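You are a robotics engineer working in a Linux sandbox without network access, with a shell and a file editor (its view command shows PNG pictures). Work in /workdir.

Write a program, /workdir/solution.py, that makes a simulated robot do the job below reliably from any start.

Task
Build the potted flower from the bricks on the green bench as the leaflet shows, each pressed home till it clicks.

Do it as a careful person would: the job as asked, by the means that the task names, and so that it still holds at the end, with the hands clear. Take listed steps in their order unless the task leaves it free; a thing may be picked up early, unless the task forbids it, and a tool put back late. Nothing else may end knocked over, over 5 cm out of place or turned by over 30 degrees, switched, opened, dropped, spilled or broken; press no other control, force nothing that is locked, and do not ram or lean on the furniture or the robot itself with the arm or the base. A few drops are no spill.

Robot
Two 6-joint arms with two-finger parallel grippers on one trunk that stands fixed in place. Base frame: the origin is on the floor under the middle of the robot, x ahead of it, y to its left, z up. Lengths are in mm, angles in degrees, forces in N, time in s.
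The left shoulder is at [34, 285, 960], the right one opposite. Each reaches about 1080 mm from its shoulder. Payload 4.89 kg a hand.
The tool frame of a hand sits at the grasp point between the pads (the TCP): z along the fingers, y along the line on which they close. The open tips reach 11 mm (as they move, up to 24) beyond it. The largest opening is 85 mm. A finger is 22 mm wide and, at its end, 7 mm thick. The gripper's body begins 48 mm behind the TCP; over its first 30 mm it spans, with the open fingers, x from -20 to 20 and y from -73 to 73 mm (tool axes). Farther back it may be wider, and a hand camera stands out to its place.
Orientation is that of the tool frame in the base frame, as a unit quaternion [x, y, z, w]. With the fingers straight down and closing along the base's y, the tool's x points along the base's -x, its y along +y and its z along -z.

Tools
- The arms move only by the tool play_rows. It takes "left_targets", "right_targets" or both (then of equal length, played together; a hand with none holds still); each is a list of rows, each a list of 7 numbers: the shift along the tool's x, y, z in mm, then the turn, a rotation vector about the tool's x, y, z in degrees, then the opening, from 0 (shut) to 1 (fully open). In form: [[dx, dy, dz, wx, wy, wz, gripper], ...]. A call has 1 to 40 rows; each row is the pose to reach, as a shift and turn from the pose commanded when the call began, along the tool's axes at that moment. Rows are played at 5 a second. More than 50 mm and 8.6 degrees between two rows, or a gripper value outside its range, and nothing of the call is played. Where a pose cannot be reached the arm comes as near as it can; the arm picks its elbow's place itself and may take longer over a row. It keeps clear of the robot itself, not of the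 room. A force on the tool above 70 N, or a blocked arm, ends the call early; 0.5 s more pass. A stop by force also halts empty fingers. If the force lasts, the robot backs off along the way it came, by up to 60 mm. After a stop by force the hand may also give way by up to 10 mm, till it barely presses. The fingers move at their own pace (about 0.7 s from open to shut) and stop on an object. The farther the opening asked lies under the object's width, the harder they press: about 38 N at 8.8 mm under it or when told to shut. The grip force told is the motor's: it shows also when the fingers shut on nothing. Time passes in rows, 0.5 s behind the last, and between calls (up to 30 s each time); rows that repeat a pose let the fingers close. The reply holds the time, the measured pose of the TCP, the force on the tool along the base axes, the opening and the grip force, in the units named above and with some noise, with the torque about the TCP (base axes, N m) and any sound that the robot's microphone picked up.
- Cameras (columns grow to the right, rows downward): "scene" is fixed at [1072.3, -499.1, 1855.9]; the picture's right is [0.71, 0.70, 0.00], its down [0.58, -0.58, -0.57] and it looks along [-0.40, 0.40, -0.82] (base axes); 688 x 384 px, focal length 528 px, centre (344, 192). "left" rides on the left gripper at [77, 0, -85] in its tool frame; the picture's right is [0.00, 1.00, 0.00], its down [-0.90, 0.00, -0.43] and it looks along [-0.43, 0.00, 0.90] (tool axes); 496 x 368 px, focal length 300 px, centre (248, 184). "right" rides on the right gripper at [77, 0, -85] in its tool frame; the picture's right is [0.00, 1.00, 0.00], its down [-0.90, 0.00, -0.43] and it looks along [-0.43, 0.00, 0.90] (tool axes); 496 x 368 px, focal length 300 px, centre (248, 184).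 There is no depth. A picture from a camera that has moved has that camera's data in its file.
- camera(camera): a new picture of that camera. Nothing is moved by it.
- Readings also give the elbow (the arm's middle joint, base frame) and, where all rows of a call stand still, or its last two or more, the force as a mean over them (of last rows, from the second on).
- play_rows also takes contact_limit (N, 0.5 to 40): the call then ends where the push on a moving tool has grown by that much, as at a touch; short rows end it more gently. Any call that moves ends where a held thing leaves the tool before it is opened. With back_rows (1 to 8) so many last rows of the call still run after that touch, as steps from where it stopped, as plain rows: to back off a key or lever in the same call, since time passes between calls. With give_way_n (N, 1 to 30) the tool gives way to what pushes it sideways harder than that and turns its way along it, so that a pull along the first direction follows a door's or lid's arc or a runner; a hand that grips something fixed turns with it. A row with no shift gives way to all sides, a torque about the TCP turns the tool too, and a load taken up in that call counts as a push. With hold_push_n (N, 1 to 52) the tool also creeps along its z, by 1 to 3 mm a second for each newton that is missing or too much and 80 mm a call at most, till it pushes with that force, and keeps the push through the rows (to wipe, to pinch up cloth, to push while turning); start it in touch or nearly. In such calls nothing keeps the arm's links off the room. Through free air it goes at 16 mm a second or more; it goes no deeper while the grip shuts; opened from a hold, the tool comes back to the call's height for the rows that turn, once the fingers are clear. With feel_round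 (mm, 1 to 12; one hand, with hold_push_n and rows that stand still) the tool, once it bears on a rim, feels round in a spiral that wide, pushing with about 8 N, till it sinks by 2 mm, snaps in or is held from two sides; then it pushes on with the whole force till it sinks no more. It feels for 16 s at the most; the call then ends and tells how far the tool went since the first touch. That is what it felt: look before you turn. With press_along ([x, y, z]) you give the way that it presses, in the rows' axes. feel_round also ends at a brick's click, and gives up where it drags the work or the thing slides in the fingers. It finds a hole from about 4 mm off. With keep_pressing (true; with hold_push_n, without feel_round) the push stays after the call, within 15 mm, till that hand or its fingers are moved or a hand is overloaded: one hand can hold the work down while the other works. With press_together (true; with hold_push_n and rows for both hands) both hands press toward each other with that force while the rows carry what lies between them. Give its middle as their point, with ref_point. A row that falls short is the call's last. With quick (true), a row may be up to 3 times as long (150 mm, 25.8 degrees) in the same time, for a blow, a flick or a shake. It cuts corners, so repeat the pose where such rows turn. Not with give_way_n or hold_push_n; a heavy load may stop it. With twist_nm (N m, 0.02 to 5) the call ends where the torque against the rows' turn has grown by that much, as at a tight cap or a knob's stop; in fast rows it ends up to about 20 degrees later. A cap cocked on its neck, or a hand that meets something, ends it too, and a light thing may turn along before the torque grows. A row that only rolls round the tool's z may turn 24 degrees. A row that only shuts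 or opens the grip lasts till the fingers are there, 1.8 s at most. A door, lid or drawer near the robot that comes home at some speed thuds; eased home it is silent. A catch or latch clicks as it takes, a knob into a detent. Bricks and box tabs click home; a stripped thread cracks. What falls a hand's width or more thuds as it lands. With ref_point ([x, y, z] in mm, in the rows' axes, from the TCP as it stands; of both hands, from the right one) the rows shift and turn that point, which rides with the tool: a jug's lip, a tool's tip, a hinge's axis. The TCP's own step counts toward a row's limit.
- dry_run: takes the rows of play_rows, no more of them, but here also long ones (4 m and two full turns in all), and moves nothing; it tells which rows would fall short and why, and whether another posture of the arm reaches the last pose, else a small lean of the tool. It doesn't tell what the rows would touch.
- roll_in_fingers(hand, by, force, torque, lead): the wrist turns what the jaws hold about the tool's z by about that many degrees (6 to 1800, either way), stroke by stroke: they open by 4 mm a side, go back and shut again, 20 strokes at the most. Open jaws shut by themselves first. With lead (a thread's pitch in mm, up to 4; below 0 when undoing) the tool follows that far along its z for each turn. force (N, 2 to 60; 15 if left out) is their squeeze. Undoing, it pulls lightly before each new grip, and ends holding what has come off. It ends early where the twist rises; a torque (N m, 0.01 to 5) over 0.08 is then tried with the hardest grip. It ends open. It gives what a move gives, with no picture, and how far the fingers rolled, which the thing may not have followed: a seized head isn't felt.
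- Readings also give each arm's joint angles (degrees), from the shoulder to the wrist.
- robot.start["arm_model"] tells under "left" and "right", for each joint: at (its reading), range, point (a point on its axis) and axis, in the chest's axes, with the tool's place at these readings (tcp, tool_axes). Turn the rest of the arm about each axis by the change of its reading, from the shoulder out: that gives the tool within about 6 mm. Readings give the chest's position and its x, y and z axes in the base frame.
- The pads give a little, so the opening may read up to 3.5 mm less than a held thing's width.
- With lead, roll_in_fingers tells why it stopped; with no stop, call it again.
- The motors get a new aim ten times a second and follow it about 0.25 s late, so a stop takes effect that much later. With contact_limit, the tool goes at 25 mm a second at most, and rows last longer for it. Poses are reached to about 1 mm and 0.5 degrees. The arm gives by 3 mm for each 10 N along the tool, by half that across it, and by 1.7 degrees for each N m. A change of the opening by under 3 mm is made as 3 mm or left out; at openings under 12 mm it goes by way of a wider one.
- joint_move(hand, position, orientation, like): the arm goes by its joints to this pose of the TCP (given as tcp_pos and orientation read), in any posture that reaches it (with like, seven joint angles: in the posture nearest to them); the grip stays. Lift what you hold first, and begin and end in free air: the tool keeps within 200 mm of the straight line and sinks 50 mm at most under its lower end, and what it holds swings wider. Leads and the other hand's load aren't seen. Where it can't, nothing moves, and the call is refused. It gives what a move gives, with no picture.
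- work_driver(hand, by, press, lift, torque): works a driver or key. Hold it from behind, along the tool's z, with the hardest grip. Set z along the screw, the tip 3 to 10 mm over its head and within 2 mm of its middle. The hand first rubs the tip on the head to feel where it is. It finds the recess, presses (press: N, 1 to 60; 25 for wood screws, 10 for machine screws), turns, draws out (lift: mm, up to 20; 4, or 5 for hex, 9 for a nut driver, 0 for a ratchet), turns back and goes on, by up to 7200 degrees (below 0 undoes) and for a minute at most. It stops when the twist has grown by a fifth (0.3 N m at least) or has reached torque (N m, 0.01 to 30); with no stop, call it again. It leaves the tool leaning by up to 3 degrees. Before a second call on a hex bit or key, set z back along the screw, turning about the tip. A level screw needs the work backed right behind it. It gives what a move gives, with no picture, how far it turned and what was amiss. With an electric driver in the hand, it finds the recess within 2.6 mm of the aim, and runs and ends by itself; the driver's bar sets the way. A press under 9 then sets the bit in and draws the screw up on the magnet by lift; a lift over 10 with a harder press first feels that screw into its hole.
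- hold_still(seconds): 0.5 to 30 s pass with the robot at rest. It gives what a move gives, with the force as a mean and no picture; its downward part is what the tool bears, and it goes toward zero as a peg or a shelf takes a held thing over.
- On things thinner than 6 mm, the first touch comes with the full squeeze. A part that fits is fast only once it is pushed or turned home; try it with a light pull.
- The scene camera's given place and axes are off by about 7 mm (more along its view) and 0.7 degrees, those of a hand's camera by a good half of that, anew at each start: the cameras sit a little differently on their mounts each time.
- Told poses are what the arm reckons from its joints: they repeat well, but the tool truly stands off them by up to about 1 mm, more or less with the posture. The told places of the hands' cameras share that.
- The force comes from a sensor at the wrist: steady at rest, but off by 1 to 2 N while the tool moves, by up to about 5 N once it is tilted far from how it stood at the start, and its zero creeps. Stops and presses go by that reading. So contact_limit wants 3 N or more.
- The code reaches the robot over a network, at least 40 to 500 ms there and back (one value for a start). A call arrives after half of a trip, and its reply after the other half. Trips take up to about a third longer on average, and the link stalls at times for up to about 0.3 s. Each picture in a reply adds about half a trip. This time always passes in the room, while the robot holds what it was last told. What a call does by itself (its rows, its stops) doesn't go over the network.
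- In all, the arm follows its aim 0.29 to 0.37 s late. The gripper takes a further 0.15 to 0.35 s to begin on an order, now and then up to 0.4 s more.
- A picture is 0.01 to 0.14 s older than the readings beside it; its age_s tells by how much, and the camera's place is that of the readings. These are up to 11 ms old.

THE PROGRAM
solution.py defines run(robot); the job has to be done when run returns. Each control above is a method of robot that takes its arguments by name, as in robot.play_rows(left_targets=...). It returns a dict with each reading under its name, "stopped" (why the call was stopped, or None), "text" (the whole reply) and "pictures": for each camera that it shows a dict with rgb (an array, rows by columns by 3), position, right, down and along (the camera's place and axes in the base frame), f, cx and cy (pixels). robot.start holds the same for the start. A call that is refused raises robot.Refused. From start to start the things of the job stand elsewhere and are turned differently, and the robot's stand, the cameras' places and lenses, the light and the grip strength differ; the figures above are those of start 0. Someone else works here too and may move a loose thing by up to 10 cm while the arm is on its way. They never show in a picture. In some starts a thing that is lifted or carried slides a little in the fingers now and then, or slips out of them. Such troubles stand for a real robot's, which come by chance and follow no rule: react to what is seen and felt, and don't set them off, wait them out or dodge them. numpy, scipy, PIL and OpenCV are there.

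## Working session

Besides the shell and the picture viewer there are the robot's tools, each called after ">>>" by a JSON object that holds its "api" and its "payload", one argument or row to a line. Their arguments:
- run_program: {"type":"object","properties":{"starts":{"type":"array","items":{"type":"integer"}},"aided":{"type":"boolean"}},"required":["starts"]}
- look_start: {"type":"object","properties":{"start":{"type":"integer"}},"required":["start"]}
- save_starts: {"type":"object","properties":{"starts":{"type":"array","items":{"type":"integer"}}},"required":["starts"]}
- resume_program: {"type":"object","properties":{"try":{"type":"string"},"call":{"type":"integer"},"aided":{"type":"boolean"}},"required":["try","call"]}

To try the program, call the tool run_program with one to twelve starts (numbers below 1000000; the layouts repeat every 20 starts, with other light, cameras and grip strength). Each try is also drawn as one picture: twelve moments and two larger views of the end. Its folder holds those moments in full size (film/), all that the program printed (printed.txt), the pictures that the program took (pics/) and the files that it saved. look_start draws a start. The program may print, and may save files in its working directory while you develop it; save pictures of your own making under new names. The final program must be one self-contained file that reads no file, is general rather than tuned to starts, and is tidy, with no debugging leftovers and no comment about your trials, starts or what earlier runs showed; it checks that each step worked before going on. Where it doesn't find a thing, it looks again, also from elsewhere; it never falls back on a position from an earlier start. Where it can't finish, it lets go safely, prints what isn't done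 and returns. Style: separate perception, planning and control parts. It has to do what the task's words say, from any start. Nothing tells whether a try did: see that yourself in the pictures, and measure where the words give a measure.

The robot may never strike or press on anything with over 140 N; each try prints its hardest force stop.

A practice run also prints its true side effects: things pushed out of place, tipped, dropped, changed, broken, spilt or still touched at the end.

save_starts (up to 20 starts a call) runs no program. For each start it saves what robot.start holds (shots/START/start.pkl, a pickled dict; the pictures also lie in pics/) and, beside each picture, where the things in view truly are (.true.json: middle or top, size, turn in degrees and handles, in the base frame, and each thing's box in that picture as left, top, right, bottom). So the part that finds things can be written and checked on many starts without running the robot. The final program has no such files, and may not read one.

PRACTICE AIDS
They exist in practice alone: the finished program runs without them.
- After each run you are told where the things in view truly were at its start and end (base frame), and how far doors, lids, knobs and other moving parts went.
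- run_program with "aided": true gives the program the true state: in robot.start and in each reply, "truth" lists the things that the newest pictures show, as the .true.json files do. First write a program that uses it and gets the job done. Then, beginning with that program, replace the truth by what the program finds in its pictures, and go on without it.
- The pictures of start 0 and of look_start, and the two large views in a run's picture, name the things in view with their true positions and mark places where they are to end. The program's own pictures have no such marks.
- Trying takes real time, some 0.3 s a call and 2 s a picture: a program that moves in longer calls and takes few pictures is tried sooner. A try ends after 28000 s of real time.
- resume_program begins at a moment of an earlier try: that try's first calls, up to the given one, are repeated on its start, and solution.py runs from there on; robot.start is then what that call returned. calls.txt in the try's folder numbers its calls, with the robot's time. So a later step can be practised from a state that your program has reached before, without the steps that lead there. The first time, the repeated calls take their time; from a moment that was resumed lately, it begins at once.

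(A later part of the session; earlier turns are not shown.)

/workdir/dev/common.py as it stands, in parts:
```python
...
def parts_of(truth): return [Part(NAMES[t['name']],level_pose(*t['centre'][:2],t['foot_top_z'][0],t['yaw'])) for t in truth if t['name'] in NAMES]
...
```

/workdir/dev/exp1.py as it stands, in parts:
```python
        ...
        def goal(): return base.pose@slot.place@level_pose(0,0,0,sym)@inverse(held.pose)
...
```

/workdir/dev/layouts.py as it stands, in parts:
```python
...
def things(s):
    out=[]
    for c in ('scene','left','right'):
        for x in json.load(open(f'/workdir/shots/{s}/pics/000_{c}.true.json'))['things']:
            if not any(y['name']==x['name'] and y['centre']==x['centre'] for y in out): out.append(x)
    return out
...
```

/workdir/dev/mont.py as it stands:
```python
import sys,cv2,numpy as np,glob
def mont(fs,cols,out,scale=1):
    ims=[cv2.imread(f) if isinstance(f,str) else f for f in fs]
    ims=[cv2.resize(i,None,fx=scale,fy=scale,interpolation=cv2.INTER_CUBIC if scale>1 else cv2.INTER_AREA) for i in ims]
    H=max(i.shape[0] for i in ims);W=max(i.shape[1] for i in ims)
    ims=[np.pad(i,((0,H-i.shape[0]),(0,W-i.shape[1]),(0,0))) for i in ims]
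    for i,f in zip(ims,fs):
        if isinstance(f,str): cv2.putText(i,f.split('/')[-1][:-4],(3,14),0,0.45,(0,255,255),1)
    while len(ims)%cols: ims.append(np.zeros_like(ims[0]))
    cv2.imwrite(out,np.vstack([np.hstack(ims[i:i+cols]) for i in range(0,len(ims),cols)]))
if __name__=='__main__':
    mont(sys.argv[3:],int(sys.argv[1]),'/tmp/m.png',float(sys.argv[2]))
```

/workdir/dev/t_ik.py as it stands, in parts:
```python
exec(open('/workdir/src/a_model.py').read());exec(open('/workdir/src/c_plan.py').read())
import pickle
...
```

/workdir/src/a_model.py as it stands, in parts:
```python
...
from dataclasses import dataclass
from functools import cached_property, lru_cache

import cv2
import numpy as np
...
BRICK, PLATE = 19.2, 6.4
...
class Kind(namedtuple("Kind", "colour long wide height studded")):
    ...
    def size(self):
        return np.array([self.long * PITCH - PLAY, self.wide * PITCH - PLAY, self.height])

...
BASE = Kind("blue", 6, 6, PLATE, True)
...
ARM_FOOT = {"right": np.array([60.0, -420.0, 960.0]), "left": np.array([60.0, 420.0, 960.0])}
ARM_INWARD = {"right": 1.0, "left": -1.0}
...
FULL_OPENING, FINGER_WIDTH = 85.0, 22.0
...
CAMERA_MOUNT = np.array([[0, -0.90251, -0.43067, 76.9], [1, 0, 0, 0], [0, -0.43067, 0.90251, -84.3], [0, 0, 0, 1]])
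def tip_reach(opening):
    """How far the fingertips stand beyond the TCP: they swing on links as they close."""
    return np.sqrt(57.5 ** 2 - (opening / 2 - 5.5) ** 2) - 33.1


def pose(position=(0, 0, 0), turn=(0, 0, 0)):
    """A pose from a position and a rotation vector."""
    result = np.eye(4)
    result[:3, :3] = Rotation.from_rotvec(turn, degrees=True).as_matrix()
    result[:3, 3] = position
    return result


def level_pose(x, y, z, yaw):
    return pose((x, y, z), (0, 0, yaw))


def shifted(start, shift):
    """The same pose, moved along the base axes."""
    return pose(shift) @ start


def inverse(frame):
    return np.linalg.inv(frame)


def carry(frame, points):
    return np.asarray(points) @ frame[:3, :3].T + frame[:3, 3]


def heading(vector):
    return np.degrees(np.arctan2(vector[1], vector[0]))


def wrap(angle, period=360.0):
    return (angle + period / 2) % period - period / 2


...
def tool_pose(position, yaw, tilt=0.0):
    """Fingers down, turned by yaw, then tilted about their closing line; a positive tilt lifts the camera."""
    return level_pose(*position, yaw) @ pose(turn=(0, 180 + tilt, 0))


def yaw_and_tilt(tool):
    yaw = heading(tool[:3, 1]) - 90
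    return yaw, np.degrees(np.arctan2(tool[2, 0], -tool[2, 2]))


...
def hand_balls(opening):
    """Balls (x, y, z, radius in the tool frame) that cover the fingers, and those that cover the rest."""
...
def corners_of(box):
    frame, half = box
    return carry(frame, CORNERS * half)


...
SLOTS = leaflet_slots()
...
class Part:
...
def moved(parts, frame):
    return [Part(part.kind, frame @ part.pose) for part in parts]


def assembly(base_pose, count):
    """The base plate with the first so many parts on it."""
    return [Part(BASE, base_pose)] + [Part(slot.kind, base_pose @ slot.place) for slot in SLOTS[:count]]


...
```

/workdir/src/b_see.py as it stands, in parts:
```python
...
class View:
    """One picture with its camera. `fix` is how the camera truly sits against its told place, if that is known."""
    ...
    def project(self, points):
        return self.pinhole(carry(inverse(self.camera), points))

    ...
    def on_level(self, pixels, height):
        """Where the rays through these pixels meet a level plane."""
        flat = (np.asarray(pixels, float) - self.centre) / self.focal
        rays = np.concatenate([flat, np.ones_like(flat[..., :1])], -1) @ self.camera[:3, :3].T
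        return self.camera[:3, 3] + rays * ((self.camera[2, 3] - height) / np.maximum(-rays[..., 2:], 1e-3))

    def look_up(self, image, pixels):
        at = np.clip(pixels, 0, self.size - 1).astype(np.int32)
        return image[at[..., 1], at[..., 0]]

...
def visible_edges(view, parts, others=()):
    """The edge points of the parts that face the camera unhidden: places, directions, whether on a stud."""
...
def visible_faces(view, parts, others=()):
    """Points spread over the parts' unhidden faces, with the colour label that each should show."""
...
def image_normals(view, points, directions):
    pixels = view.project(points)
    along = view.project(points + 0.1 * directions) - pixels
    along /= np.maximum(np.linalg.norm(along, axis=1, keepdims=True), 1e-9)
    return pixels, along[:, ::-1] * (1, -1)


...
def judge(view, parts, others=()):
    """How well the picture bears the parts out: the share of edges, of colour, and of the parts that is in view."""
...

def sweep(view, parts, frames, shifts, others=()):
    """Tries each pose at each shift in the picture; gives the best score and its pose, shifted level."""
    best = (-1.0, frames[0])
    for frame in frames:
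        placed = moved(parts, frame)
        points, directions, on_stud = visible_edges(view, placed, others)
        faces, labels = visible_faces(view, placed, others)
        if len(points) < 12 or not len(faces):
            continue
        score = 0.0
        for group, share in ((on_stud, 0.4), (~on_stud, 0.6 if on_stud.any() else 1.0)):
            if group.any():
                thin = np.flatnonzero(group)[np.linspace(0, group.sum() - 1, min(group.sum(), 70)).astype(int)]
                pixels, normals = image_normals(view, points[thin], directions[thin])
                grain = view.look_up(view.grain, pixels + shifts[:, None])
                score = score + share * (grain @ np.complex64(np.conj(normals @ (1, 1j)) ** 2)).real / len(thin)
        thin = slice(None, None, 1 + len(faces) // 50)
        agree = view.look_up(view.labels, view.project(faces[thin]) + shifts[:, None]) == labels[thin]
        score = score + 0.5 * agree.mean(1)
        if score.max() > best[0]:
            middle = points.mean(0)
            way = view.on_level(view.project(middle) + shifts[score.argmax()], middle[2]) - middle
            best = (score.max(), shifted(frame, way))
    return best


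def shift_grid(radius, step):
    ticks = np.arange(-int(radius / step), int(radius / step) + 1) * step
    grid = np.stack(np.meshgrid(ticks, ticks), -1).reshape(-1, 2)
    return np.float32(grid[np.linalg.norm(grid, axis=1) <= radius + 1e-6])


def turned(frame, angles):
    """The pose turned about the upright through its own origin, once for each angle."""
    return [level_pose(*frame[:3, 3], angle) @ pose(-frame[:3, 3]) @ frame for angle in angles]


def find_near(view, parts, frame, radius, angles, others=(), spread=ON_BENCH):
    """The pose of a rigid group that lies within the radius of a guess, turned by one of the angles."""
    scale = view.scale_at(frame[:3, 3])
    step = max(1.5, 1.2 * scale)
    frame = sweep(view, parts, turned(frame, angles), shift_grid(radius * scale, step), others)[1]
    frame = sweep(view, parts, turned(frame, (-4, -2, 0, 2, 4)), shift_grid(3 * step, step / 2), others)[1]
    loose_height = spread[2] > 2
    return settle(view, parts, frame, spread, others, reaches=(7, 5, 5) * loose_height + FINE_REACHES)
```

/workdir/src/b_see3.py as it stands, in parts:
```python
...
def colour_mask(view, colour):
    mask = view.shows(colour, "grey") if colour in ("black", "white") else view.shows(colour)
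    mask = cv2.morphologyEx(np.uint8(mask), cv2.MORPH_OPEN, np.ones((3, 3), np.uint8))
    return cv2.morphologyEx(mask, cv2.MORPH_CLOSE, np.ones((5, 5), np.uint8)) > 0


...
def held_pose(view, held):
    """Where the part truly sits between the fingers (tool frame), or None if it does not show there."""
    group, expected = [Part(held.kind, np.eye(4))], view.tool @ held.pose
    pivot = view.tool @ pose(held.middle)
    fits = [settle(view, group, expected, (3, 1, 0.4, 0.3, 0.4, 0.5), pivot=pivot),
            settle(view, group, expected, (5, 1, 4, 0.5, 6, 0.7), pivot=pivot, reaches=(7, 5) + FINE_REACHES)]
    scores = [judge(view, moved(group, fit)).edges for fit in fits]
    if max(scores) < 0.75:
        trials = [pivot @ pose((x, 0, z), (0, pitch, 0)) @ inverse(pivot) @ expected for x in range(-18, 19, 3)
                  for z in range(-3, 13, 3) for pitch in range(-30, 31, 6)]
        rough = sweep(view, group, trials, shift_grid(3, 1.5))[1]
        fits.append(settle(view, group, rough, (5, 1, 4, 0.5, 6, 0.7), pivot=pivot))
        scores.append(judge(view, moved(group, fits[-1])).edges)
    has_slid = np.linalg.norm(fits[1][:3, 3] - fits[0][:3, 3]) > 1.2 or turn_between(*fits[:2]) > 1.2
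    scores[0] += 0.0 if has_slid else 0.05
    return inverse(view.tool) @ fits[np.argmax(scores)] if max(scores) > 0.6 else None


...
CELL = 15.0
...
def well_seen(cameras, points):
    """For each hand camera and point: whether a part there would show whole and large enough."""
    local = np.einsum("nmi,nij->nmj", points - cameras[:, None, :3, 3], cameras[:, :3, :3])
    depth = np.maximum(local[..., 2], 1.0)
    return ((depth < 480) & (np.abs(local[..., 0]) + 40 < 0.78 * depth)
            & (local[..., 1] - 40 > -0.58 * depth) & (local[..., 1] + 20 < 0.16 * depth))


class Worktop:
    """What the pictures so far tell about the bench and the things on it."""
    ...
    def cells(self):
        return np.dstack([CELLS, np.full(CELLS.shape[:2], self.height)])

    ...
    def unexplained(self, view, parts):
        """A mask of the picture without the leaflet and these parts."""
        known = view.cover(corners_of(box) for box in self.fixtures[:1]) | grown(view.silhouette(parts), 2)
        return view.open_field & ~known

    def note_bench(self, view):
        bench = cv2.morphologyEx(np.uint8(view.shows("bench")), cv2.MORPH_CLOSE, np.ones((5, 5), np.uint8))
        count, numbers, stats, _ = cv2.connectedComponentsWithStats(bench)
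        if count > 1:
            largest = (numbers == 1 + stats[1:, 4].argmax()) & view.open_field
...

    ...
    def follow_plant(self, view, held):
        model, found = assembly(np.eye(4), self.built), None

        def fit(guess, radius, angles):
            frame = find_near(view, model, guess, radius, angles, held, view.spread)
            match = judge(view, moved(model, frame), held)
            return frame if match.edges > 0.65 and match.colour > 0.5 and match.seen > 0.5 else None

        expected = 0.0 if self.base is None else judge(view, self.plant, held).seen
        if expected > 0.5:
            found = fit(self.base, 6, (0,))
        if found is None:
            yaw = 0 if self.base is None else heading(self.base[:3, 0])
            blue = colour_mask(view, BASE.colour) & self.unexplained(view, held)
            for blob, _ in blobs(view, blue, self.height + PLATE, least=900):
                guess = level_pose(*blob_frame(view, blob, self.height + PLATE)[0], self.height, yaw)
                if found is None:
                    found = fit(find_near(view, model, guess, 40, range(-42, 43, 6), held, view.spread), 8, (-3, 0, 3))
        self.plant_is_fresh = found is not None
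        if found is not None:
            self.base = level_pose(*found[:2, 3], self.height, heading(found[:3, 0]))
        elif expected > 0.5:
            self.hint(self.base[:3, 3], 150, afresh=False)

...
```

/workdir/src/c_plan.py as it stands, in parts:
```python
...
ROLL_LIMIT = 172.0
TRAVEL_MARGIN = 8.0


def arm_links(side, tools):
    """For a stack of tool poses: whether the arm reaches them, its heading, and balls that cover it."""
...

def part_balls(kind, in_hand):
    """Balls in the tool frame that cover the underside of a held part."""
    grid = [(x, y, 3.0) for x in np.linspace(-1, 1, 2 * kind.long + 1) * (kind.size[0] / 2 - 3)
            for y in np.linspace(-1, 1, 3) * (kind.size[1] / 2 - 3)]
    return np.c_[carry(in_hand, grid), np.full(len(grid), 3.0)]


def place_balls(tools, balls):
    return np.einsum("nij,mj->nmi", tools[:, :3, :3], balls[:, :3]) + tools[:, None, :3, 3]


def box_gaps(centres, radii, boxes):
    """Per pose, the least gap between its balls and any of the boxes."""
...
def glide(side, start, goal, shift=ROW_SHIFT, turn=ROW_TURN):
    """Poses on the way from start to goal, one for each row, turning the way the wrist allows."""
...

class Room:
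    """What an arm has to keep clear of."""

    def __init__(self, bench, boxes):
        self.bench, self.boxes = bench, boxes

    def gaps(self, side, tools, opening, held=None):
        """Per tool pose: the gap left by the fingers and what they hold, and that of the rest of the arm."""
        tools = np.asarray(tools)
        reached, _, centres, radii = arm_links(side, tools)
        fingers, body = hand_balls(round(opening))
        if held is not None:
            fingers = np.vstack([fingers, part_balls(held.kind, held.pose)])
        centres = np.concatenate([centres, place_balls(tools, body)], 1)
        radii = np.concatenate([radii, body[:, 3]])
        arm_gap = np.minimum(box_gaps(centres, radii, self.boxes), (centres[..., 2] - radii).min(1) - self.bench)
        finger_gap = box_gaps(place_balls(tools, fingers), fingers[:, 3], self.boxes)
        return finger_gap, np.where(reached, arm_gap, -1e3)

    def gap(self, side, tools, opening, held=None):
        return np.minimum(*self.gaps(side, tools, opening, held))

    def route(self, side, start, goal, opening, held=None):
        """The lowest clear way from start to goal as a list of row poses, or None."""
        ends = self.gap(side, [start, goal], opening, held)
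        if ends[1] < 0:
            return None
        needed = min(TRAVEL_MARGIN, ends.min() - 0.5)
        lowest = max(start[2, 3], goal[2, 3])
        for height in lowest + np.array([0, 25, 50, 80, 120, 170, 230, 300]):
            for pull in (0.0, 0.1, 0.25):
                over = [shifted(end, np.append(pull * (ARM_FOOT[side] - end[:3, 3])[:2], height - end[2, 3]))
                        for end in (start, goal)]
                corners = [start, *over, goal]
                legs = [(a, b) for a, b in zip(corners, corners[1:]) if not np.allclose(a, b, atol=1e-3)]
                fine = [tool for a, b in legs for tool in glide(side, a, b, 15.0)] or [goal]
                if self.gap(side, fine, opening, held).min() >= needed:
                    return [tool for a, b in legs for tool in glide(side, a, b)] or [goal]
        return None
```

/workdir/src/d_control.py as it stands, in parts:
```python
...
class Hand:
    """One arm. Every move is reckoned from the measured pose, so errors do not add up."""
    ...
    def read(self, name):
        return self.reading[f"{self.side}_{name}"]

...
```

```bash
cd /workdir; python3 - <<'E'
s=open('src/b_see3.py').read()
s=s.replace("blue = colour_mask(view, BASE.colour) & self.unexplained(view, held)","blue = colour_mask(view, BASE.colour) & self.unexplained(view, held + self.plant * (expected <= 0.5))")
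s=s.replace("expected = 0.0 if self.base is None else judge(view, self.plant, held).seen","expected = 0.0 if self.base is None else float(judge(view, self.plant, held).seen)")
open('src/b_see3.py','w').write(s)
s=open('src/b_see.py').read()
a=s.index('def sweep');b=s.index('def shift_grid')
s=s[:a]+'''def thinned(array, count):
    return array[np.linspace(0, len(array) - 1, min(len(array), count)).astype(int)]


def sweep(view, parts, frames, shifts, others=()):
    """Tries each pose at each shift in the picture; gives the one that fits best, shifted level."""
    best_score, best = -1.0, frames[0]
    for frame in frames:
        placed = moved(parts, frame)
        points, directions, on_stud = visible_edges(view, placed, others)
        faces, labels = visible_faces(view, placed, others)
        if len(points) < 12 or not len(faces):
            continue
        spots = view.project(thinned(faces, 30))
        score = 0.5 * (view.look_up(view.labels, spots + shifts[:, None]) == thinned(labels, 30)).mean(1)
        likely = np.argsort(-score, kind="stable")[:500]
        score = score[likely]
        for group, share in ((on_stud, 0.4), (~on_stud, 0.6 if on_stud.any() else 1.0)):
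            if group.any():
                pixels, normals = image_normals(view, thinned(points[group], 70), thinned(directions[group], 70))
                grain = view.look_up(view.grain, pixels + shifts[likely, None])
                score += share * (grain @ np.complex64(np.conj(normals @ (1, 1j)) ** 2)).real / len(pixels)
        if score.max() > best_score:
            middle = points.mean(0)
            way = view.on_level(view.project(middle) + shifts[likely[score.argmax()]], middle[2]) - middle
            best_score, best = score.max(), shifted(frame, way)
    return best


'''+s[b:]
s=s.replace("others)[1]","others)")
open('src/b_see.py','w').write(s)
s=open('src/b_see3.py').read()
s=s.replace("shift_grid(3, 1.5))[1]","shift_grid(3, 1.5))")
open('src/b_see3.py','w').write(s)

s=open('src/c_plan.py').read()
a=s.index('class Room')
s=s[:a]+'''class Room:
    """What an arm has to keep clear of: the bench, the leaflet, the plant and the loose parts but one."""

    def __init__(self, top, without=None, built=None):
        plant = top.plant if built is None else assembly(top.base, built)
        self.bench = top.height
        self.boxes = top.fixtures + [part.box for part in plant + top.loose if part is not without]

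    def gaps(self, side, tools, opening, held=None):
        """Per tool pose: the gap left by the fingers and what they hold, and that of the rest of the arm."""
        tools = np.asarray(tools)
        reached, _, centres, radii = arm_links(side, tools)
        fingers, body = hand_balls(round(opening))
        if held is not None:
            fingers = np.vstack([fingers, part_balls(held)])
        centres = np.concatenate([centres, place_balls(tools, body)], 1)
        radii = np.concatenate([radii, body[:, 3]])
        arm_gap = np.minimum(box_gaps(centres, radii, self.boxes), (centres[..., 2] - radii).min(1) - self.bench)
        finger_gap = box_gaps(place_balls(tools, fingers), fingers[:, 3], self.boxes)
        return finger_gap, np.where(reached, arm_gap, -1e3)

    def gap(self, side, tools, opening, held=None):
        return np.minimum(*self.gaps(side, tools, opening, held))

    def gap_from_above(self, side, tools, opening, held=None):
        """Per tool pose: the least gap on the last stretch of the way down to it."""
        stack = [shifted(tool, (0, 0, height)) for height in (0, 20, LOOK_HEIGHT) for tool in tools]
        fingers, arm = self.gaps(side, stack, opening, held)
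        return np.minimum(fingers, arm - ARM_MARGIN).reshape(3, -1).min(0)

    def route(self, side, start, goal, opening, held=None):
        """The lowest clear way from start to goal as a list of row poses, or None."""
        ends = self.gap(side, [start, goal], opening, held)
        if ends[1] < 0:
            return None
        needed = min(TRAVEL_MARGIN, ends.min() - 0.5)
        lowest = max(start[2, 3], goal[2, 3])
        for height in lowest + np.array([0, 25, 50, 80, 120, 170, 230, 300]):
            for pull in (0.0, 0.1, 0.25):
                over = [shifted(end, np.append(pull * (ARM_FOOT[side] - end[:3, 3])[:2], height - end[2, 3]))
                        for end in (start, goal)]
                corners = [start, *over, goal]
                legs = [(a, b) for a, b in zip(corners, corners[1:]) if not np.allclose(a, b, atol=1e-3)]
                fine = [tool for a, b in legs for tool in glide(side, a, b, 15.0)] or [goal]
                if self.gap(side, fine, opening, held).min() >= needed:
                    return [tool for a, b in legs for tool in glide(side, a, b)] or [goal]
        return None


def parking_pose(side):
    return tool_pose((280, -560 * ARM_INWARD[side], 1250), -30 * ARM_INWARD[side])


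def facing_yaw(side, spot):
    """The tool's yaw that has the camera on the near side and the wrist in the middle of its range."""
    return heading(np.asarray(spot)[:2] - ARM_FOOT[side][:2])


def vantages(top, start, visited, lowest):
    """Poses of the builder's hand, best first by how much of interest its camera would newly see."""
    interest = top.interest.ravel()
    chosen = np.argsort(-interest)[:2000]
    tools = np.array([tool_pose((x, y, z), facing_yaw(BUILDER, (x, y)) + yaw)
                      for x in range(200, 1000, 75) for y in range(-975, 600, 75)
                      for z in np.maximum(lowest, top.height + np.array([190, 280])) for yaw in (-90, -30, 30, 90, 160)])
    tools = tools[arm_links(BUILDER, tools)[0]]
    for earlier in visited:
        tools = tools[(np.linalg.norm(tools[:, :3, 3] - earlier[:3, 3], axis=1) > 120) | (tools[:, :3, 0] @ earlier[:3, 0] < 0.7)]
    points = np.float32(top.cells.reshape(-1, 3)[chosen])
    gains = np.concatenate([well_seen(np.float32(batch @ CAMERA_MOUNT), points) @ interest[chosen]
                            for batch in np.array_split(tools, 10)])
    effort = 1 + np.linalg.norm(tools[:, :3, 3] - start[:3, 3], axis=1) / 2500 + (1 - tools[:, :3, 0] @ start[:3, 0]) / 8
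    return tools[np.argsort(-gains / effort)[:200]]


def calibration_poses(top):
    """Close views of the base plate that differ in turn, height, offset and tilt."""
    middle = top.base[:3, 3]
    for yaw, ahead, aside, height, tilt in ((-100, 40, 25, 100, 0), (-45, 0, 0, 65, 0), (-20, 75, -55, 160, 0),
                                            (0, 15, 0, 90, 20), (45, 20, 0, 70, 0), (90, 50, -20, 95, 0),
                                            (145, 10, 0, 75, 0)):
        frame = level_pose(*middle, facing_yaw(BUILDER, middle) + yaw)
        yield tool_pose(carry(frame, (ahead, aside, height)), heading(frame[:3, 0]), tilt)


Grasp = namedtuple("Grasp", "side part tool width opening style")


def grips(part, bench, tilt=0.0, skew=0.0, slide=0.0):
    """Tool poses that have the part between the fingers by two opposite walls, each with the width.

    The tool may tilt about the closing line, stand askew to the walls and slide along them.
    """
    height = corners_of(part.box)[:, 2].max() - bench
    tip_height = max(TIP_CLEARANCE + FINGER_WIDTH / 2 * abs(np.sin(np.radians(tilt))), height / 2 - 5.2, height - 28)
    for line, width, length in zip(part.pose[:3, :2].T, part.kind.size[:2], part.kind.size[1::-1]):
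        if abs(line[2]) < 0.3 and width < FULL_OPENING - 12 and (slide == 0 or abs(slide) < length / 2 - 10):
            for side in (line, -line):
                tool = tool_pose((0, 0, 0), heading(side) - 90 + skew, tilt)
                tip = part.middle + 3 * tool[:3, 2] + slide * np.cross(side, (0, 0, 1))
                yield shifted(tool, (*tip[:2], bench + tip_height) - tip_reach(width) * tool[:3, 2]), width


def grasps(room, side, part, styles, spare):
    """The grasps in these styles (tilt, skew, slide) that the arm can make, each with the gap that it leaves."""
    found = [Grasp(side, part, tool, width,
                   min(FULL_OPENING, width + spare + part.kind.size[0] * abs(np.sin(np.radians(style[1])))), style)
             for style in styles for tool, width in grips(part, room.bench, *style)]
    if found:
        found = [grasp for grasp, ok in zip(found, arm_links(side, np.array([g.tool for g in found]))[0]) if ok]
    gaps = [room.gap_from_above(side, [grasp.tool], grasp.opening)[0] for grasp in found]
    return [(grasp, gap) for grasp, gap in zip(found, gaps) if gap > 0.5]


def as_held(grasp):
    """The part in the tool frame, once the closing fingers have squared it."""
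    tilt, skew, _ = grasp.style
    square = turned(grasp.part.pose @ pose((0, 0, grasp.part.kind.height / 2)), [skew])[0]
    return Part(grasp.part.kind, inverse(grasp.tool) @ square @ pose((0, 0, -grasp.part.kind.height / 2)))


def seatings(top, number, held, width):
    """The turns of a held part in its slot at which the fingers and the arm stay clear, with the tool's pose and gap."""
    slot, room = SLOTS[number], Room(top, built=number)
    turns = [level_pose(0, 0, 0, angle) for angle in range(0, 360, slot.kind.symmetry)]
    tools = [top.base @ slot.place @ turn @ inverse(held.pose) for turn in turns]
    fingers, _ = room.gaps(BUILDER, tools, width + 1)
    _, arm = room.gaps(BUILDER, tools + [shifted(tool, (0, 0, LOOK_HEIGHT)) for tool in tools], width + OPENING_SPARE)
    return [(turn, tool, gap) for turn, tool, finger_gap, gap in zip(turns, tools, fingers, arm.reshape(2, -1).min(0))
            if finger_gap > -0.5 and gap > ARM_MARGIN]


def awkwardness(tool, gap):
    """Small where the wrist is near the middle of its range and the arm has room."""
    return abs(wrap(yaw_and_tilt(tool)[0] - facing_yaw(BUILDER, tool[:3, 3]))) / 60 + max(0, 25 - gap) / 5


def direct_grasp(top, part, number, room):
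    """The best grasp from straight above that lets the builder set the part in its slot: (cost, grasp) or None."""
    options = []
    if part.upright:
        for grasp, gap in grasps(room, BUILDER, part, [(0, 0, 0)], OPENING_SPARE):
            costs = [awkwardness(tool, room_left) for _, tool, room_left in seatings(top, number, as_held(grasp), grasp.width)]
            if costs:
                options.append((min(costs) + awkwardness(grasp.tool, 25) + max(0, 6 - gap) + (grasp.width > 40), grasp))
    return min(options, key=lambda option: option[0], default=None)


def slot_for(top, kind):
    """The next slot that takes this kind."""
    return next((number for number in range(top.built, len(SLOTS)) if SLOTS[number].kind == kind), None)


def is_handy(top, part, without):
    """Whether the builder can take the part from straight above, even when the plant has grown up to its slot."""
    numbers = [number for number in range(top.built, len(SLOTS)) if SLOTS[number].kind == part.kind]
    return all(direct_grasp(top, part, number, Room(top, without, number)) for number in numbers[-1:])


def orient_base(top):
    """Of the two ways that the leaves can point on the square base plate, picks the one with more room to work."""
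    def cost(base):
        top.base, total = base, 0.0
        for number, slot in enumerate(SLOTS):
            sample_part = Part(slot.kind, np.eye(4))
            total += min((awkwardness(tool, gap) for grip, width in grips(sample_part, 0.0)
                          for _, tool, gap in seatings(top, number, Part(slot.kind, inverse(grip)), width)), default=100)
        return total

    top.base = min(turned(top.base, (0, 90)), key=cost)


def free_spots(top, radius, near, without=None):
    """Places with bare bench all round, the nearest first."""
    free = top.bare.copy()
    for frame, half in Room(top, without).boxes:
        local = carry(inverse(pose(frame[:3, 3]) @ level_pose(0, 0, 0, heading(frame[:3, 0]))), top.cells)
        extent = np.abs(carry(inverse(level_pose(*frame[:3, 3], heading(frame[:3, 0]))), corners_of((frame, half)))).max(0)
        free &= (np.abs(local[..., :2]) > extent[:2]).any(2)
    spots = top.cells[cv2.distanceTransform(np.uint8(np.pad(free, 1)), cv2.DIST_L2, 5)[1:-1, 1:-1] * CELL > radius]
    return spots[np.argsort(np.linalg.norm(spots - near, axis=1))]


def landing(top, held, spot, yaw, tilt, width):
    """The tool pose that sets a held part down on the spot, as low as part and fingers allow."""
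    tool = tool_pose((0, 0, 0), yaw, tilt)
    part = moved([held], tool)[0]
    fingertips = tip_reach(width) * tool[2, 2] - FINGER_WIDTH / 2 * abs(tool[2, 0]) - TIP_CLEARANCE / 2
    return shifted(tool, spot - (*part.middle[:2], min(corners_of(part.box)[:, 2].min(), fingertips)))


def landings(top, side, held, width, tilt, near, without=None, accept=lambda part: True):
    """Tool poses that set a held part down on free bench, the nearest spots first."""
    room = Room(top, without)
    spots = free_spots(top, np.hypot(*held.kind.size[:2]) / 2 + 28, near, without)
    spots = spots[(np.linalg.norm((spots - top.base[:3, 3])[:, :2], axis=1) > 150)
                  & (np.linalg.norm((spots - ARM_FOOT[BUILDER])[:, :2], axis=1) < EASY_REACH)]
    for spot in spots[:600:3]:
        tools = np.array([landing(top, held, spot, facing_yaw(side, spot) + yaw, tilt, width)
                          for yaw in (0, -45, 45, -90, 90, -135, 135, -160, 160)])
        gaps = room.gap_from_above(side, tools, width + OPENING_SPARE, held)
        yield from (tool for tool in tools[gaps > 6] if accept(moved([held], tool)[0]))


def righting_turns(grasp):
    """Turns about the closing line that bring a part's studs up, or nearer to that."""
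    up, line = grasp.part.pose[:3, 2], grasp.tool[:3, 1]
    angle = np.degrees(np.arctan2(np.cross(up, (0, 0, 1)) @ line, up[2]))
    if abs(angle) < 135:
        return [round(angle / 90) * 90]
    return [-90, 90] if grasp.part.kind.height == BRICK else [-115, 115]


def plan_transfer(top, part):
    """A grasp and a landing pose that bring a part within the builder's reach or nearer to upright, or None."""
    room = Room(top, part)
    styles = [(tilt, skew, slide) for tilt in (0, 15, 25, 35, 45, 55, 70, -15, -30, -45)
              for skew in ((0, -12, 12, -24, 24) if part.upright else (0,)) for slide in (0, -16, 16)]
    for side in sorted(ARM_FOOT, key=lambda name: name != BUILDER):
        options = grasps(room, side, part, styles, OPENING_SPARE if side == BUILDER else 2 * OPENING_SPARE)
        options.sort(key=lambda option: abs(option[0].style[0]) / 15 + abs(option[0].style[1]) / 6
                     + abs(option[0].style[2]) / 8 + max(0, 10 - option[1]) / 2)
        options = [(grasp, grasp.style[0] + turn) for grasp, _ in options for turn in righting_turns(grasp)]
        for grasp, tilt in [option for option in options if -48 < option[1] < 72][:6]:
            for tool in landings(top, side, as_held(grasp), grasp.width, tilt, part.middle, part,
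                                 lambda landed: not landed.upright or is_handy(top, landed, part)):
                return grasp, tool
    return None
'''
s=s.replace('''TRAVEL_MARGIN = 8.0
''','''TRAVEL_MARGIN, ARM_MARGIN, TIP_CLEARANCE, OPENING_SPARE = 8.0, 3.0, 0.8, 12.0
LOOK_HEIGHT = 55.0
BUILDER, EASY_REACH = "right", 880.0
''')
a=s.index('def part_balls');b=s.index('def place_balls')
s=s[:a]+'''def part_balls(held):
    """Balls in the tool frame that cover a held part."""
    half = held.kind.size[:2] / 2 - 3
    grid = [(x, y, z) for x in np.linspace(-1, 1, 2 * held.kind.long + 1) * half[0]
            for y in np.linspace(-1, 1, 3) * half[1] for z in (3.0, held.kind.top - 3)]
    return np.c_[carry(held.pose, grid), np.full(len(grid), 3.0)]


'''+s[b:]
open('src/c_plan.py','w').write(s)
E
cat > dev/t_plan.py <<'E'
exec(open('/workdir/dev/common.py').read())
from layouts import things
LF=json.load(open('/workdir/dev/leaf2.json'))
def world(s):
    top=Worktop();P=parts_of(things(s));top.base=[p for p in P if p.kind==BASE][0].pose;top.loose=[p for p in P if p.kind!=BASE]
    l=LF[str(s)];top.leaflet=level_pose(l[0],l[1],740,l[2]);top.leaflet_margin=8
    top.note_bench(View(pickle.load(open(f'/workdir/shots/{s}/start.pkl','rb'))['pictures']['scene']))
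    return top
if __name__=='__main__':
  for s in map(int,sys.argv[1:]) if sys.argv[1:] else range(20):
    top=world(s);t=time.time();orient_base(top);o=''
    for p in list(top.loose):
        if not is_handy(top,p,p):
            r=plan_transfer(top,p)
            if r is None: o+=f' [NONE {p.kind} {p.middle.round()}]';continue
            g,tool=r;q=moved([as_held(g)],tool)[0];room=Room(top,p)
            r1=room.route(g.side,parking_pose(g.side),shifted(g.tool,(0,0,55)),g.opening);r2=room.route(g.side,shifted(g.tool,(0,0,30)),shifted(tool,(0,0,30)),g.width,as_held(g))
            o+=f' [{p.kind} {p.middle[:2].round()} {g.side} {g.style} -> {q.middle[:2].round()} {r1 and len(r1)} {r2 and len(r2)}]';top.loose.remove(p);top.loose.append(q)
    cs=[]
    for n,sl in enumerate(SLOTS):
        op=[x for x in (direct_grasp(top,p,n,Room(top,p)) for p in top.loose if p.kind==sl.kind) if x]
        if op: c,g=min(op,key=lambda x:x[0]);top.loose.remove(g.part);cs.append(round(c))
        else: cs.append(None if any(p.kind==sl.kind for p in top.loose) else '-')
        top.built+=1
    print(s,round(time.time()-t),o,cs,flush=True)
E
cd dev; python3 t_plan.py
```

```text
0 1  [1, 2, 1, 3, 2, '-', 1, 1, 1, 1, 1, 2, 2, 2, 1]
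1 2  [black 2x4 plate [855.  61.] right (15, 0, 0) -> [810.  -0.] 34 12] [red 2x4 brick [782. 256.] right (-30, 0, 0) -> [585. 150.] 37 9] [red 2x2 brick [874. 206.] right (-30, 0, 0) -> [435. 225.] 37 14] [NONE red 2x4 brick [949. 231. 750.]] [white 2x2 tile [696. -54.] right (0, 0, 0) -> [375. 255.] 31 32] [1, 3, 2, 3, 2, 3, 1, 1, 1, 2, 2, 1, 2, None, 1]
2 3  [orange 2x4 brick [953. 219.] left (0, 0, 0) -> [450. 330.] 33 20] [black 2x4 plate [779. 217.] right (15, 0, 0) -> [405. 225.] 36 26] [green 2x2 brick [974. 134.] right (55, 0, 0) -> [480. 165.] 46 None] [NONE red 2x4 brick [888.  68. 750.]] [NONE red 2x4 brick [1050.  -38.  750.]] [white 2x2 tile [908. 128.] right (25, 0, 0) -> [840. -15.] 47 49] [1, 3, 2, 2, 3, 3, 1, 1, 1, None, 2, 2, 2, None, 1]
3 2  [black 2x4 plate [883.  68.] right (-15, 0, 0) -> [780.  75.] 35 4] [1, 3, 2, 3, 3, 3, 1, 1, 1, 1, 1, 2, 2, 2, 1]
4 2  [red 2x2 brick [771. 186.] right (45, 12, 0) -> [810. -60.] 34 8] [white 2x2 tile [880. 127.] right (25, 0, 0) -> [870. -90.] 48 51] [1, 3, 1, 3, 2, 3, 1, 1, 1, 1, 1, 1, 2, 1, 1]
5 2  [green 2x2 brick [951. -99.] right (15, 0, 0) -> [765.  -0.] 36 29] [red 2x4 brick [918. 125.] right (-30, 0, 0) -> [495. -60.] 36 15] [white 2x2 tile [1003.   63.] right (45, 0, 0) -> [720. 150.] 37 52] [1, 3, 1, 3, 2, 3, 1, 2, 1, 1, 1, 2, 2, 2, 1]
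6 2  [orange 2x4 brick [909.   5.] right (15, 0, 0) -> [ 885. -120.] 34 6] [green 2x2 brick [923.  83.] right (25, 0, 0) -> [ 840. -180.] 35 37] [red 2x4 brick [1019. -177.] right (25, 0, 0) -> [ 420. -195.] 46 23] [1, 3, 2, 2, 3, 4, 1, 1, 1, 1, 0, 1, 2, 2, 3]
7 2  [NONE green 2x6 plate [533. 147. 743.]] [red 2x4 brick [ 959. -115.] right (-15, 0, 0) -> [ 855. -135.] 34 4] [red 2x2 brick [917.  90.] right (25, 0, 0) -> [810.  30.] 35 8] [1, 3, 2, 3, 2, 3, 1, None, 1, 1, 1, 1, 1, 2, 1]
8 1  [red 2x4 brick [933. -30.] right (15, 0, 0) -> [ 885. -120.] 35 12] [1, 3, 1, '-', 2, 3, 1, 1, 1, 1, 1, 2, 2, 2, 1]
9 1  [red 2x4 brick [887. 160.] right (25, 0, 0) -> [675. 195.] 36 14] [1, 2, 2, 3, 2, 3, 1, 2, 1, 1, 1, 2, 2, 1, 1]
10 2  [orange 2x4 brick [913. 170.] right (45, 0, 0) -> [810.  30.] 44 49] [green 2x2 brick [1006.    4.] right (45, 0, 0) -> [ 570. -135.] 36 24] [NONE red 2x4 brick [1001. -129.  750.]] [white 2x2 tile [842. 148.] right (15, 0, 0) -> [435.  60.] 47 19] [2, 2, 2, 3, 3, 3, 1, 2, 1, 2, 1, 2, 2, None, 1]
11 1  [1, 3, 1, 3, 2, 3, 1, 1, 3, 1, 1, 2, 2, 2, 3]
12 2  [orange 2x4 brick [889. 171.] right (35, 0, 0) -> [795.  15.] 36 7] [black 2x4 plate [866.  62.] right (15, 0, 0) -> [855. -60.] 34 14] [black 2x4 plate [574. 167.] right (0, 0, 0) -> [705. -15.] 32 14] [0, 3, 1, 2, 4, 4, 1, 1, 1, 0, 0, 1, 2, 0, 1]
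13 2  [orange 2x4 brick [836.  85.] right (15, 0, 0) -> [510.  -0.] 34 24] [black 2x4 plate [1030. -165.] right (25, 0, 0) -> [420. -15.] 36 31] [NONE red 2x4 brick [975. 120. 750.]] [NONE red 2x4 brick [940.  32. 750.]] [0, 3, 2, 3, 3, 4, 1, 2, 1, None, 1, 1, 1, None, 0]
14 2  [orange 2x4 brick [882.  76.] right (15, 0, 0) -> [810.   0.] 47 36] [1, 3, 2, 3, 2, 3, 1, 1, 1, 2, 1, 2, 2, 2, 1]
15 2  [red 2x4 brick [ 968. -130.] right (15, 0, 0) -> [810.  15.] 34 38] [red 2x4 brick [890. -15.] right (15, 0, 0) -> [720.  60.] 34 19] [1, 3, 2, 3, 3, 3, 1, 1, 1, 1, 1, 2, 2, 1, 1]
16 2  [NONE orange 2x4 brick [938. -84. 750.]] [white 2x2 tile [849. 110.] right (15, 0, 0) -> [795.  60.] 35 6] [0, 3, 2, None, 3, 4, 0, 1, 1, 1, 0, 2, 4, 1, 0]
17 1  [red 2x2 brick [ 936. -127.] right (15, 0, 0) -> [ 900. -180.] 34 11] [1, 3, 1, 3, 2, 3, 1, 2, 1, 1, 1, 1, 2, 7, 1]
18 2  [orange 2x4 brick [995. -62.] right (25, 0, 0) -> [540.  75.] 36 36] [black 2x4 plate [903. -25.] right (15, 0, 0) -> [465.  15.] 45 24] [1, 2, 1, 3, 2, 3, 1, 1, 1, 1, 1, 2, 2, 1, 1]
19 2  [orange 2x4 brick [927. 319.] left (25, -12, 0) -> [495. 240.] 34 14] [NONE red 2x4 brick [880.  48. 750.]] [white 2x2 tile [833. 153.] right (15, 0, 0) -> [765. -45.] 48 37] [1, 2, 1, 3, 2, 3, 1, 1, 1, 2, 1, 2, 3, None, 1]
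```

```bash
cd /workdir; python3 - <<'E'
s=open('src/c_plan.py').read()
a=s.index('def free_spots');b=s.index('def landing(')
s=s[:a]+'''def free_spots(top, radius, near, without=None):
    """Places with bare bench all round, the nearest first."""
    cells = top.cells
    bench = top.bare.copy()
    for part in top.loose:
        bench |= np.linalg.norm(CELLS - part.middle[:2], axis=2) < part.kind.size[0] / 2 + CELL
    inland = cv2.distanceTransform(np.uint8(np.pad(bench, 1)), cv2.DIST_L2, 5)[1:-1, 1:-1] * CELL
    spots = cells[inland > radius + CELL]
    spots = spots[box_gaps(spots[:, None] + (0, 0, 5), radius, Room(top, without).boxes) > 0]
    return spots[np.argsort(np.linalg.norm(spots - near, axis=1))]


'''+s[b:]
s=s.replace("np.hypot(*held.kind.size[:2]) / 2 + 28","np.hypot(*held.kind.size[:2]) / 2 + 10")
s=s.replace('''            for tool in landings(top, side, as_held(grasp), grasp.width, tilt, part.middle, part,
                                 lambda landed: not landed.upright or is_handy(top, landed, part)):
                return grasp, tool
''','''            held, lifted = as_held(grasp), shifted(grasp.tool, (0, 0, LIFT))
            for tool in islice(landings(top, side, held, grasp.width, tilt, part.middle, part), 40):
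                landed = moved([held], tool)[0]
                if ((not landed.upright or is_handy(top, landed, part))
                        and room.route(side, lifted, shifted(tool, (0, 0, LIFT)), grasp.width, held)):
                    return grasp, tool
''')
s=s.replace(", without=None, accept=lambda part: True):",", without=None):")
s=s.replace("        yield from (tool for tool in tools[gaps > 6] if accept(moved([held], tool)[0]))","        yield from tools[gaps > 6][:3]")
s=s.replace("LOOK_HEIGHT = 55.0","LOOK_HEIGHT, LIFT = 55.0, 30.0")
open('src/c_plan.py','w').write(s)
s=open('src/a_model.py').read()
s=s.replace("from functools import cached_property, lru_cache\n","from functools import cached_property, lru_cache\nfrom itertools import islice\n")
open('src/a_model.py','w').write(s)
E
cd dev; python3 t_plan.py
```

```text
0 1  [1, 2, 1, 3, 2, '-', 1, 1, 1, 1, 1, 2, 2, 2, 1]
1 2  [black 2x4 plate [855.  61.] right (15, 0, 0) -> [810.  30.] 34 6] [red 2x4 brick [782. 256.] right (-30, 0, 0) -> [600. 165.] 37 9] [red 2x2 brick [874. 206.] right (-30, 0, 0) -> [780.  75.] 37 15] [red 2x4 brick [949. 231.] left (15, 0, 0) -> [840. -30.] 40 9] [white 2x2 tile [696. -54.] right (0, 0, 0) -> [765. -45.] 31 26] [1, 3, 2, 3, 2, 3, 1, 1, 1, 1, 2, 1, 2, 2, 1]
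2 3  [orange 2x4 brick [953. 219.] left (0, 0, 0) -> [495. 165.] 33 17] [black 2x4 plate [779. 217.] right (15, 0, 0) -> [465. 330.] 36 38] [green 2x2 brick [974. 134.] right (55, 0, 0) -> [855. -45.] 46 14] [red 2x4 brick [888.  68.] right (15, 0, 0) -> [465.  45.] 35 24] [red 2x4 brick [1050.  -38.] right (45, 12, 0) -> [420. 210.] 36 42] [white 2x2 tile [908. 128.] right (25, 0, 0) -> [570. 270.] 47 46] [1, 3, 2, 2, 3, 3, 1, 1, 1, 1, 2, 2, 2, 2, 1]
3 1  [black 2x4 plate [883.  68.] right (-15, 0, 0) -> [795.  60.] 35 4] [1, 3, 2, 3, 3, 3, 1, 1, 1, 1, 1, 2, 2, 2, 1]
4 2  [red 2x2 brick [771. 186.] right (45, 12, 0) -> [705. 120.] 34 8] [white 2x2 tile [880. 127.] right (25, 0, 0) -> [810.  30.] 48 11] [1, 3, 1, 3, 3, None, 1, 1, 1, 1, 1, 2, 3, 1, 1]
5 2  [green 2x2 brick [951. -99.] right (15, 0, 0) -> [780. -30.] 36 29] [red 2x4 brick [918. 125.] right (-30, 0, 0) -> [795.  45.] 36 16] [white 2x2 tile [1003.   63.] right (45, 0, 0) -> [735. 120.] 37 51] [1, 3, 1, 3, 3, None, 1, 2, 1, 1, 1, 2, 2, 1, 1]
6 2  [orange 2x4 brick [909.   5.] right (15, 0, 0) -> [ 870. -105.] 34 6] [green 2x2 brick [923.  83.] right (25, 0, 0) -> [ 900. -165.] 35 13] [red 2x4 brick [1019. -177.] right (25, 0, 0) -> [ 840. -180.] 46 56] [1, 3, 2, 6, 3, 4, 0, 1, 1, 1, 0, 1, 2, 1, 3]
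7 2  [NONE green 2x6 plate [533. 147. 743.]] [red 2x4 brick [ 959. -115.] right (-15, 0, 0) -> [ 885. -120.] 34 3] [red 2x2 brick [917.  90.] right (25, 0, 0) -> [810.  30.] 35 8] [1, 3, 2, 3, 2, 3, 1, None, 1, 1, 1, 1, 1, 2, 1]
8 1  [red 2x4 brick [933. -30.] right (15, 0, 0) -> [ 870. -105.] 35 12] [1, 3, 1, '-', 2, 3, 1, 1, 1, 1, 1, 2, 2, 2, 1]
9 1  [red 2x4 brick [887. 160.] right (25, 0, 0) -> [690. 180.] 36 14] [1, 2, 2, 3, 2, 3, 1, 2, 1, 1, 1, 2, 2, 1, 1]
10 2  [orange 2x4 brick [913. 170.] right (45, 0, 0) -> [795.  60.] 44 48] [green 2x2 brick [1006.    4.] right (45, 0, 0) -> [675. -75.] 36 12] [red 2x4 brick [1001. -129.] right (25, 0, 0) -> [ 555. -120.] 44 25] [white 2x2 tile [842. 148.] right (15, 0, 0) -> [780. -15.] 47 30] [2, 2, 2, 3, 3, 3, 1, 4, 1, 1, 1, 2, 2, 2, 1]
11 1  [1, 3, 1, 3, 2, 3, 1, 1, 3, 1, 1, 2, 2, 2, 3]
12 2  [orange 2x4 brick [889. 171.] right (35, 0, 0) -> [795.  45.] 36 7] [black 2x4 plate [866.  62.] right (15, 0, 0) -> [840. -30.] 34 15] [black 2x4 plate [574. 167.] right (0, 0, 0) -> [615. 150.] 32 6] [0, 3, 1, 2, 4, 4, 1, 1, 1, 0, 0, 1, 2, 0, 1]
13 2  [orange 2x4 brick [836.  85.] right (15, 0, 0) -> [540. -15.] 34 24] [black 2x4 plate [1030. -165.] right (25, 0, 0) -> [480.  45.] 36 31] [red 2x4 brick [975. 120.] right (45, 12, 0) -> [420. -15.] 45 22] [red 2x4 brick [940.  32.] right (25, 0, 0) -> [405.  60.] 47 21] [0, 3, 2, 3, 3, 6, 1, 2, 1, 0, 1, 1, 1, 0, 0]
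14 2  [orange 2x4 brick [882.  76.] right (15, 0, 0) -> [810.  30.] 47 42] [1, 3, 2, 3, 2, 3, 1, 1, 1, 2, 1, 2, 2, 2, 1]
15 2  [red 2x4 brick [ 968. -130.] right (15, 0, 0) -> [ 855. -105.] 34 16] [red 2x4 brick [890. -15.] right (15, 0, 0) -> [840. -15.] 34 4] [1, 3, 2, 3, 3, 3, 1, 1, 1, 1, 1, 2, 2, 2, 1]
16 2  [orange 2x4 brick [938. -84.] right (15, 0, 0) -> [840. -15.] 34 7] [white 2x2 tile [849. 110.] right (15, 0, 0) -> [795.  60.] 35 6] [0, 3, 2, 3, 3, 4, 0, 1, 1, 1, 0, 2, 4, 1, 0]
17 1  [red 2x2 brick [ 936. -127.] right (15, 0, 0) -> [ 885. -165.] 34 17] [1, 3, 1, 3, 2, 3, 1, 2, 1, 1, 1, 2, 2, 7, 1]
18 2  [orange 2x4 brick [995. -62.] right (25, 0, 0) -> [ 870. -105.] 36 14] [black 2x4 plate [903. -25.] right (15, 0, 0) -> [840. -30.] 34 7] [1, 3, 1, 3, 2, 3, 1, 1, 1, 1, 1, 2, 2, 1, 1]
19 2  [orange 2x4 brick [927. 319.] left (25, -12, 0) -> [540. 255.] 34 13] [red 2x4 brick [880.  48.] right (-15, 0, 0) -> [525. 135.] 34 13] [white 2x2 tile [833. 153.] right (15, 0, 0) -> [780. -30.] 48 37] [1, 2, 1, 3, 2, 6, 1, 1, 1, 1, 1, 2, 3, 2, 1]
```

```bash
cd /workdir/dev; cat > t_mount.py <<'E'
exec(open('/workdir/dev/common.py').read())
class R: pass
for s in range(20):
    r=R();r.start=pickle.load(open(f'/workdir/shots/{s}/start.pkl','rb'));o=''
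    for side in('left','right'):
        v=View(r.start['pictures'][side]);d=inverse(Hand(r,side).pose@CAMERA_MOUNT)@v.told
        o+=f" {d[:3,3]} {Rotation.from_matrix(d[:3,:3]).as_rotvec(degrees=True)} {v.focal} {v.centre} {v.size}"
    print(s,o,[(t['centre'],t['yaw']) for c in ('scene','left','right') for t in json.load(open(f'/workdir/shots/{s}/pics/000_{c}.true.json'))['things'] if 'leaf' in t['name']][:1])
E
python3 t_mount.py
```

```text
0  [-0.5  -0.29 -1.25] [-0.01  0.06  0.03] 299.9 [248. 184.] [496 368] [0.3 0.  0. ] [-0.    0.08  0.01] 299.9 [248. 184.] [496 368] [([529.0, 321.0, 873.0], 0.0)]
1  [ 0.1   1.07 -0.15] [-0.05  0.01  0.01] 299.9 [248. 184.] [496 368] [-0.53 -0.04  0.31] [-0.05 -0.03 -0.03] 299.9 [248. 184.] [496 368] []
2  [-0.2  -0.51 -0.8 ] [-0.05 -0.05 -0.01] 299.9 [248. 184.] [496 368] [0.2  0.27 0.13] [ 0.01 -0.02 -0.04] 299.9 [248. 184.] [496 368] []
3  [-1.3   0.57 -0.5 ] [-0.04  0.03 -0.02] 299.9 [248. 184.] [496 368] [ 0.1  -0.37 -0.4 ] [-0.03  0.05 -0.06] 299.9 [248. 184.] [496 368] []
4  [-0.9   0.48 -0.55] [ 0.08  0.02 -0.03] 299.9 [248. 184.] [496 368] [ 0.15 -0.23 -0.22] [ 0.01 -0.06  0.02] 299.9 [248. 184.] [496 368] []
5  [ 0.7  -0.6  -0.84] [ 0.02  0.02 -0.04] 299.9 [248. 184.] [496 368] [0.4  0.23 0.22] [ 0.03  0.03 -0.05] 299.9 [248. 184.] [496 368] []
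6  [ 0.   -0.33 -0.71] [ 0.05 -0.06 -0.05] 299.9 [248. 184.] [496 368] [0.35 0.22 0.16] [ 0.06 -0.12 -0.05] 299.9 [248. 184.] [496 368] []
7  [ 0.3  -0.06 -0.58] [ 0.08 -0.04  0.09] 299.9 [248. 184.] [496 368] [0.25 0.28 0.41] [ 0.06 -0.1   0.12] 299.9 [248. 184.] [496 368] []
8  [ 0.51  0.8  -0.12] [ 0.09 -0.11  0.08] 299.9 [248. 184.] [496 368] [-0.5   0.17 -0.36] [ 0.02 -0.04 -0.02] 299.9 [248. 184.] [496 368] [([582.0, 183.0, 873.0], -13.0)]
9  [ 0.25  0.94 -0.11] [ 0.02 -0.04  0.08] 299.9 [248. 184.] [496 368] [-0.75  0.27  0.13] [-0.   -0.06  0.07] 299.9 [248. 184.] [496 368] []
10  [ 0.13 -0.15 -0.85] [0.1  0.03 0.1 ] 299.9 [248. 184.] [496 368] [ 0.4  -0.04  0.09] [ 0.08 -0.01  0.06] 299.9 [248. 184.] [496 368] []
11  [ 0.69  0.35 -0.66] [ 0.02 -0.01 -0.01] 299.9 [248. 184.] [496 368] [0.07 0.41 0.31] [ 0.11 -0.11  0.03] 299.9 [248. 184.] [496 368] []
12  [ 1.1  -0.1  -0.71] [0.05 0.04 0.06] 299.9 [248. 184.] [496 368] [-0.3   0.27  0.35] [0.04 0.02 0.07] 299.9 [248. 184.] [496 368] []
13  [ 0.9   0.12 -0.72] [-0.   -0.03  0.02] 299.9 [248. 184.] [496 368] [-0.1   0.45  0.22] [-0.01  0.02 -0.01] 299.9 [248. 184.] [496 368] []
14  [-0.18 -0.1  -0.71] [ 0.09 -0.09 -0.06] 299.9 [248. 184.] [496 368] [ 0.19 -0.   -0.06] [0.04 0.01 0.03] 299.9 [248. 184.] [496 368] []
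15  [-0.8   0.13 -0.49] [ 0.07 -0.08  0.05] 299.9 [248. 184.] [496 368] [ 0.3  -0.5  -0.35] [ 0.08 -0.07  0.09] 299.9 [248. 184.] [496 368] []
16  [ 0.65 -0.15 -0.78] [-0.01  0.06  0.06] 299.9 [248. 184.] [496 368] [0.25 0.23 0.44] [0.06 0.02 0.06] 299.9 [248. 184.] [496 368] []
17  [ 0.4   0.84 -0.37] [ 0.02  0.09 -0.07] 299.9 [248. 184.] [496 368] [-0.3   0.13 -0.05] [ 0.02  0.09 -0.  ] 299.9 [248. 184.] [496 368] []
18  [ 0.85  0.44 -0.68] [0.08 0.02 0.03] 299.9 [248. 184.] [496 368] [-0.28 -0.    0.16] [0.07 0.1  0.05] 299.9 [248. 184.] [496 368] []
19  [ 0.4   0.08 -0.63] [ 0.01 -0.07  0.01] 299.9 [248. 184.] [496 368] [0.5  0.27 0.35] [ 0.02 -0.08 -0.02] 299.9 [248. 184.] [496 368] []
```

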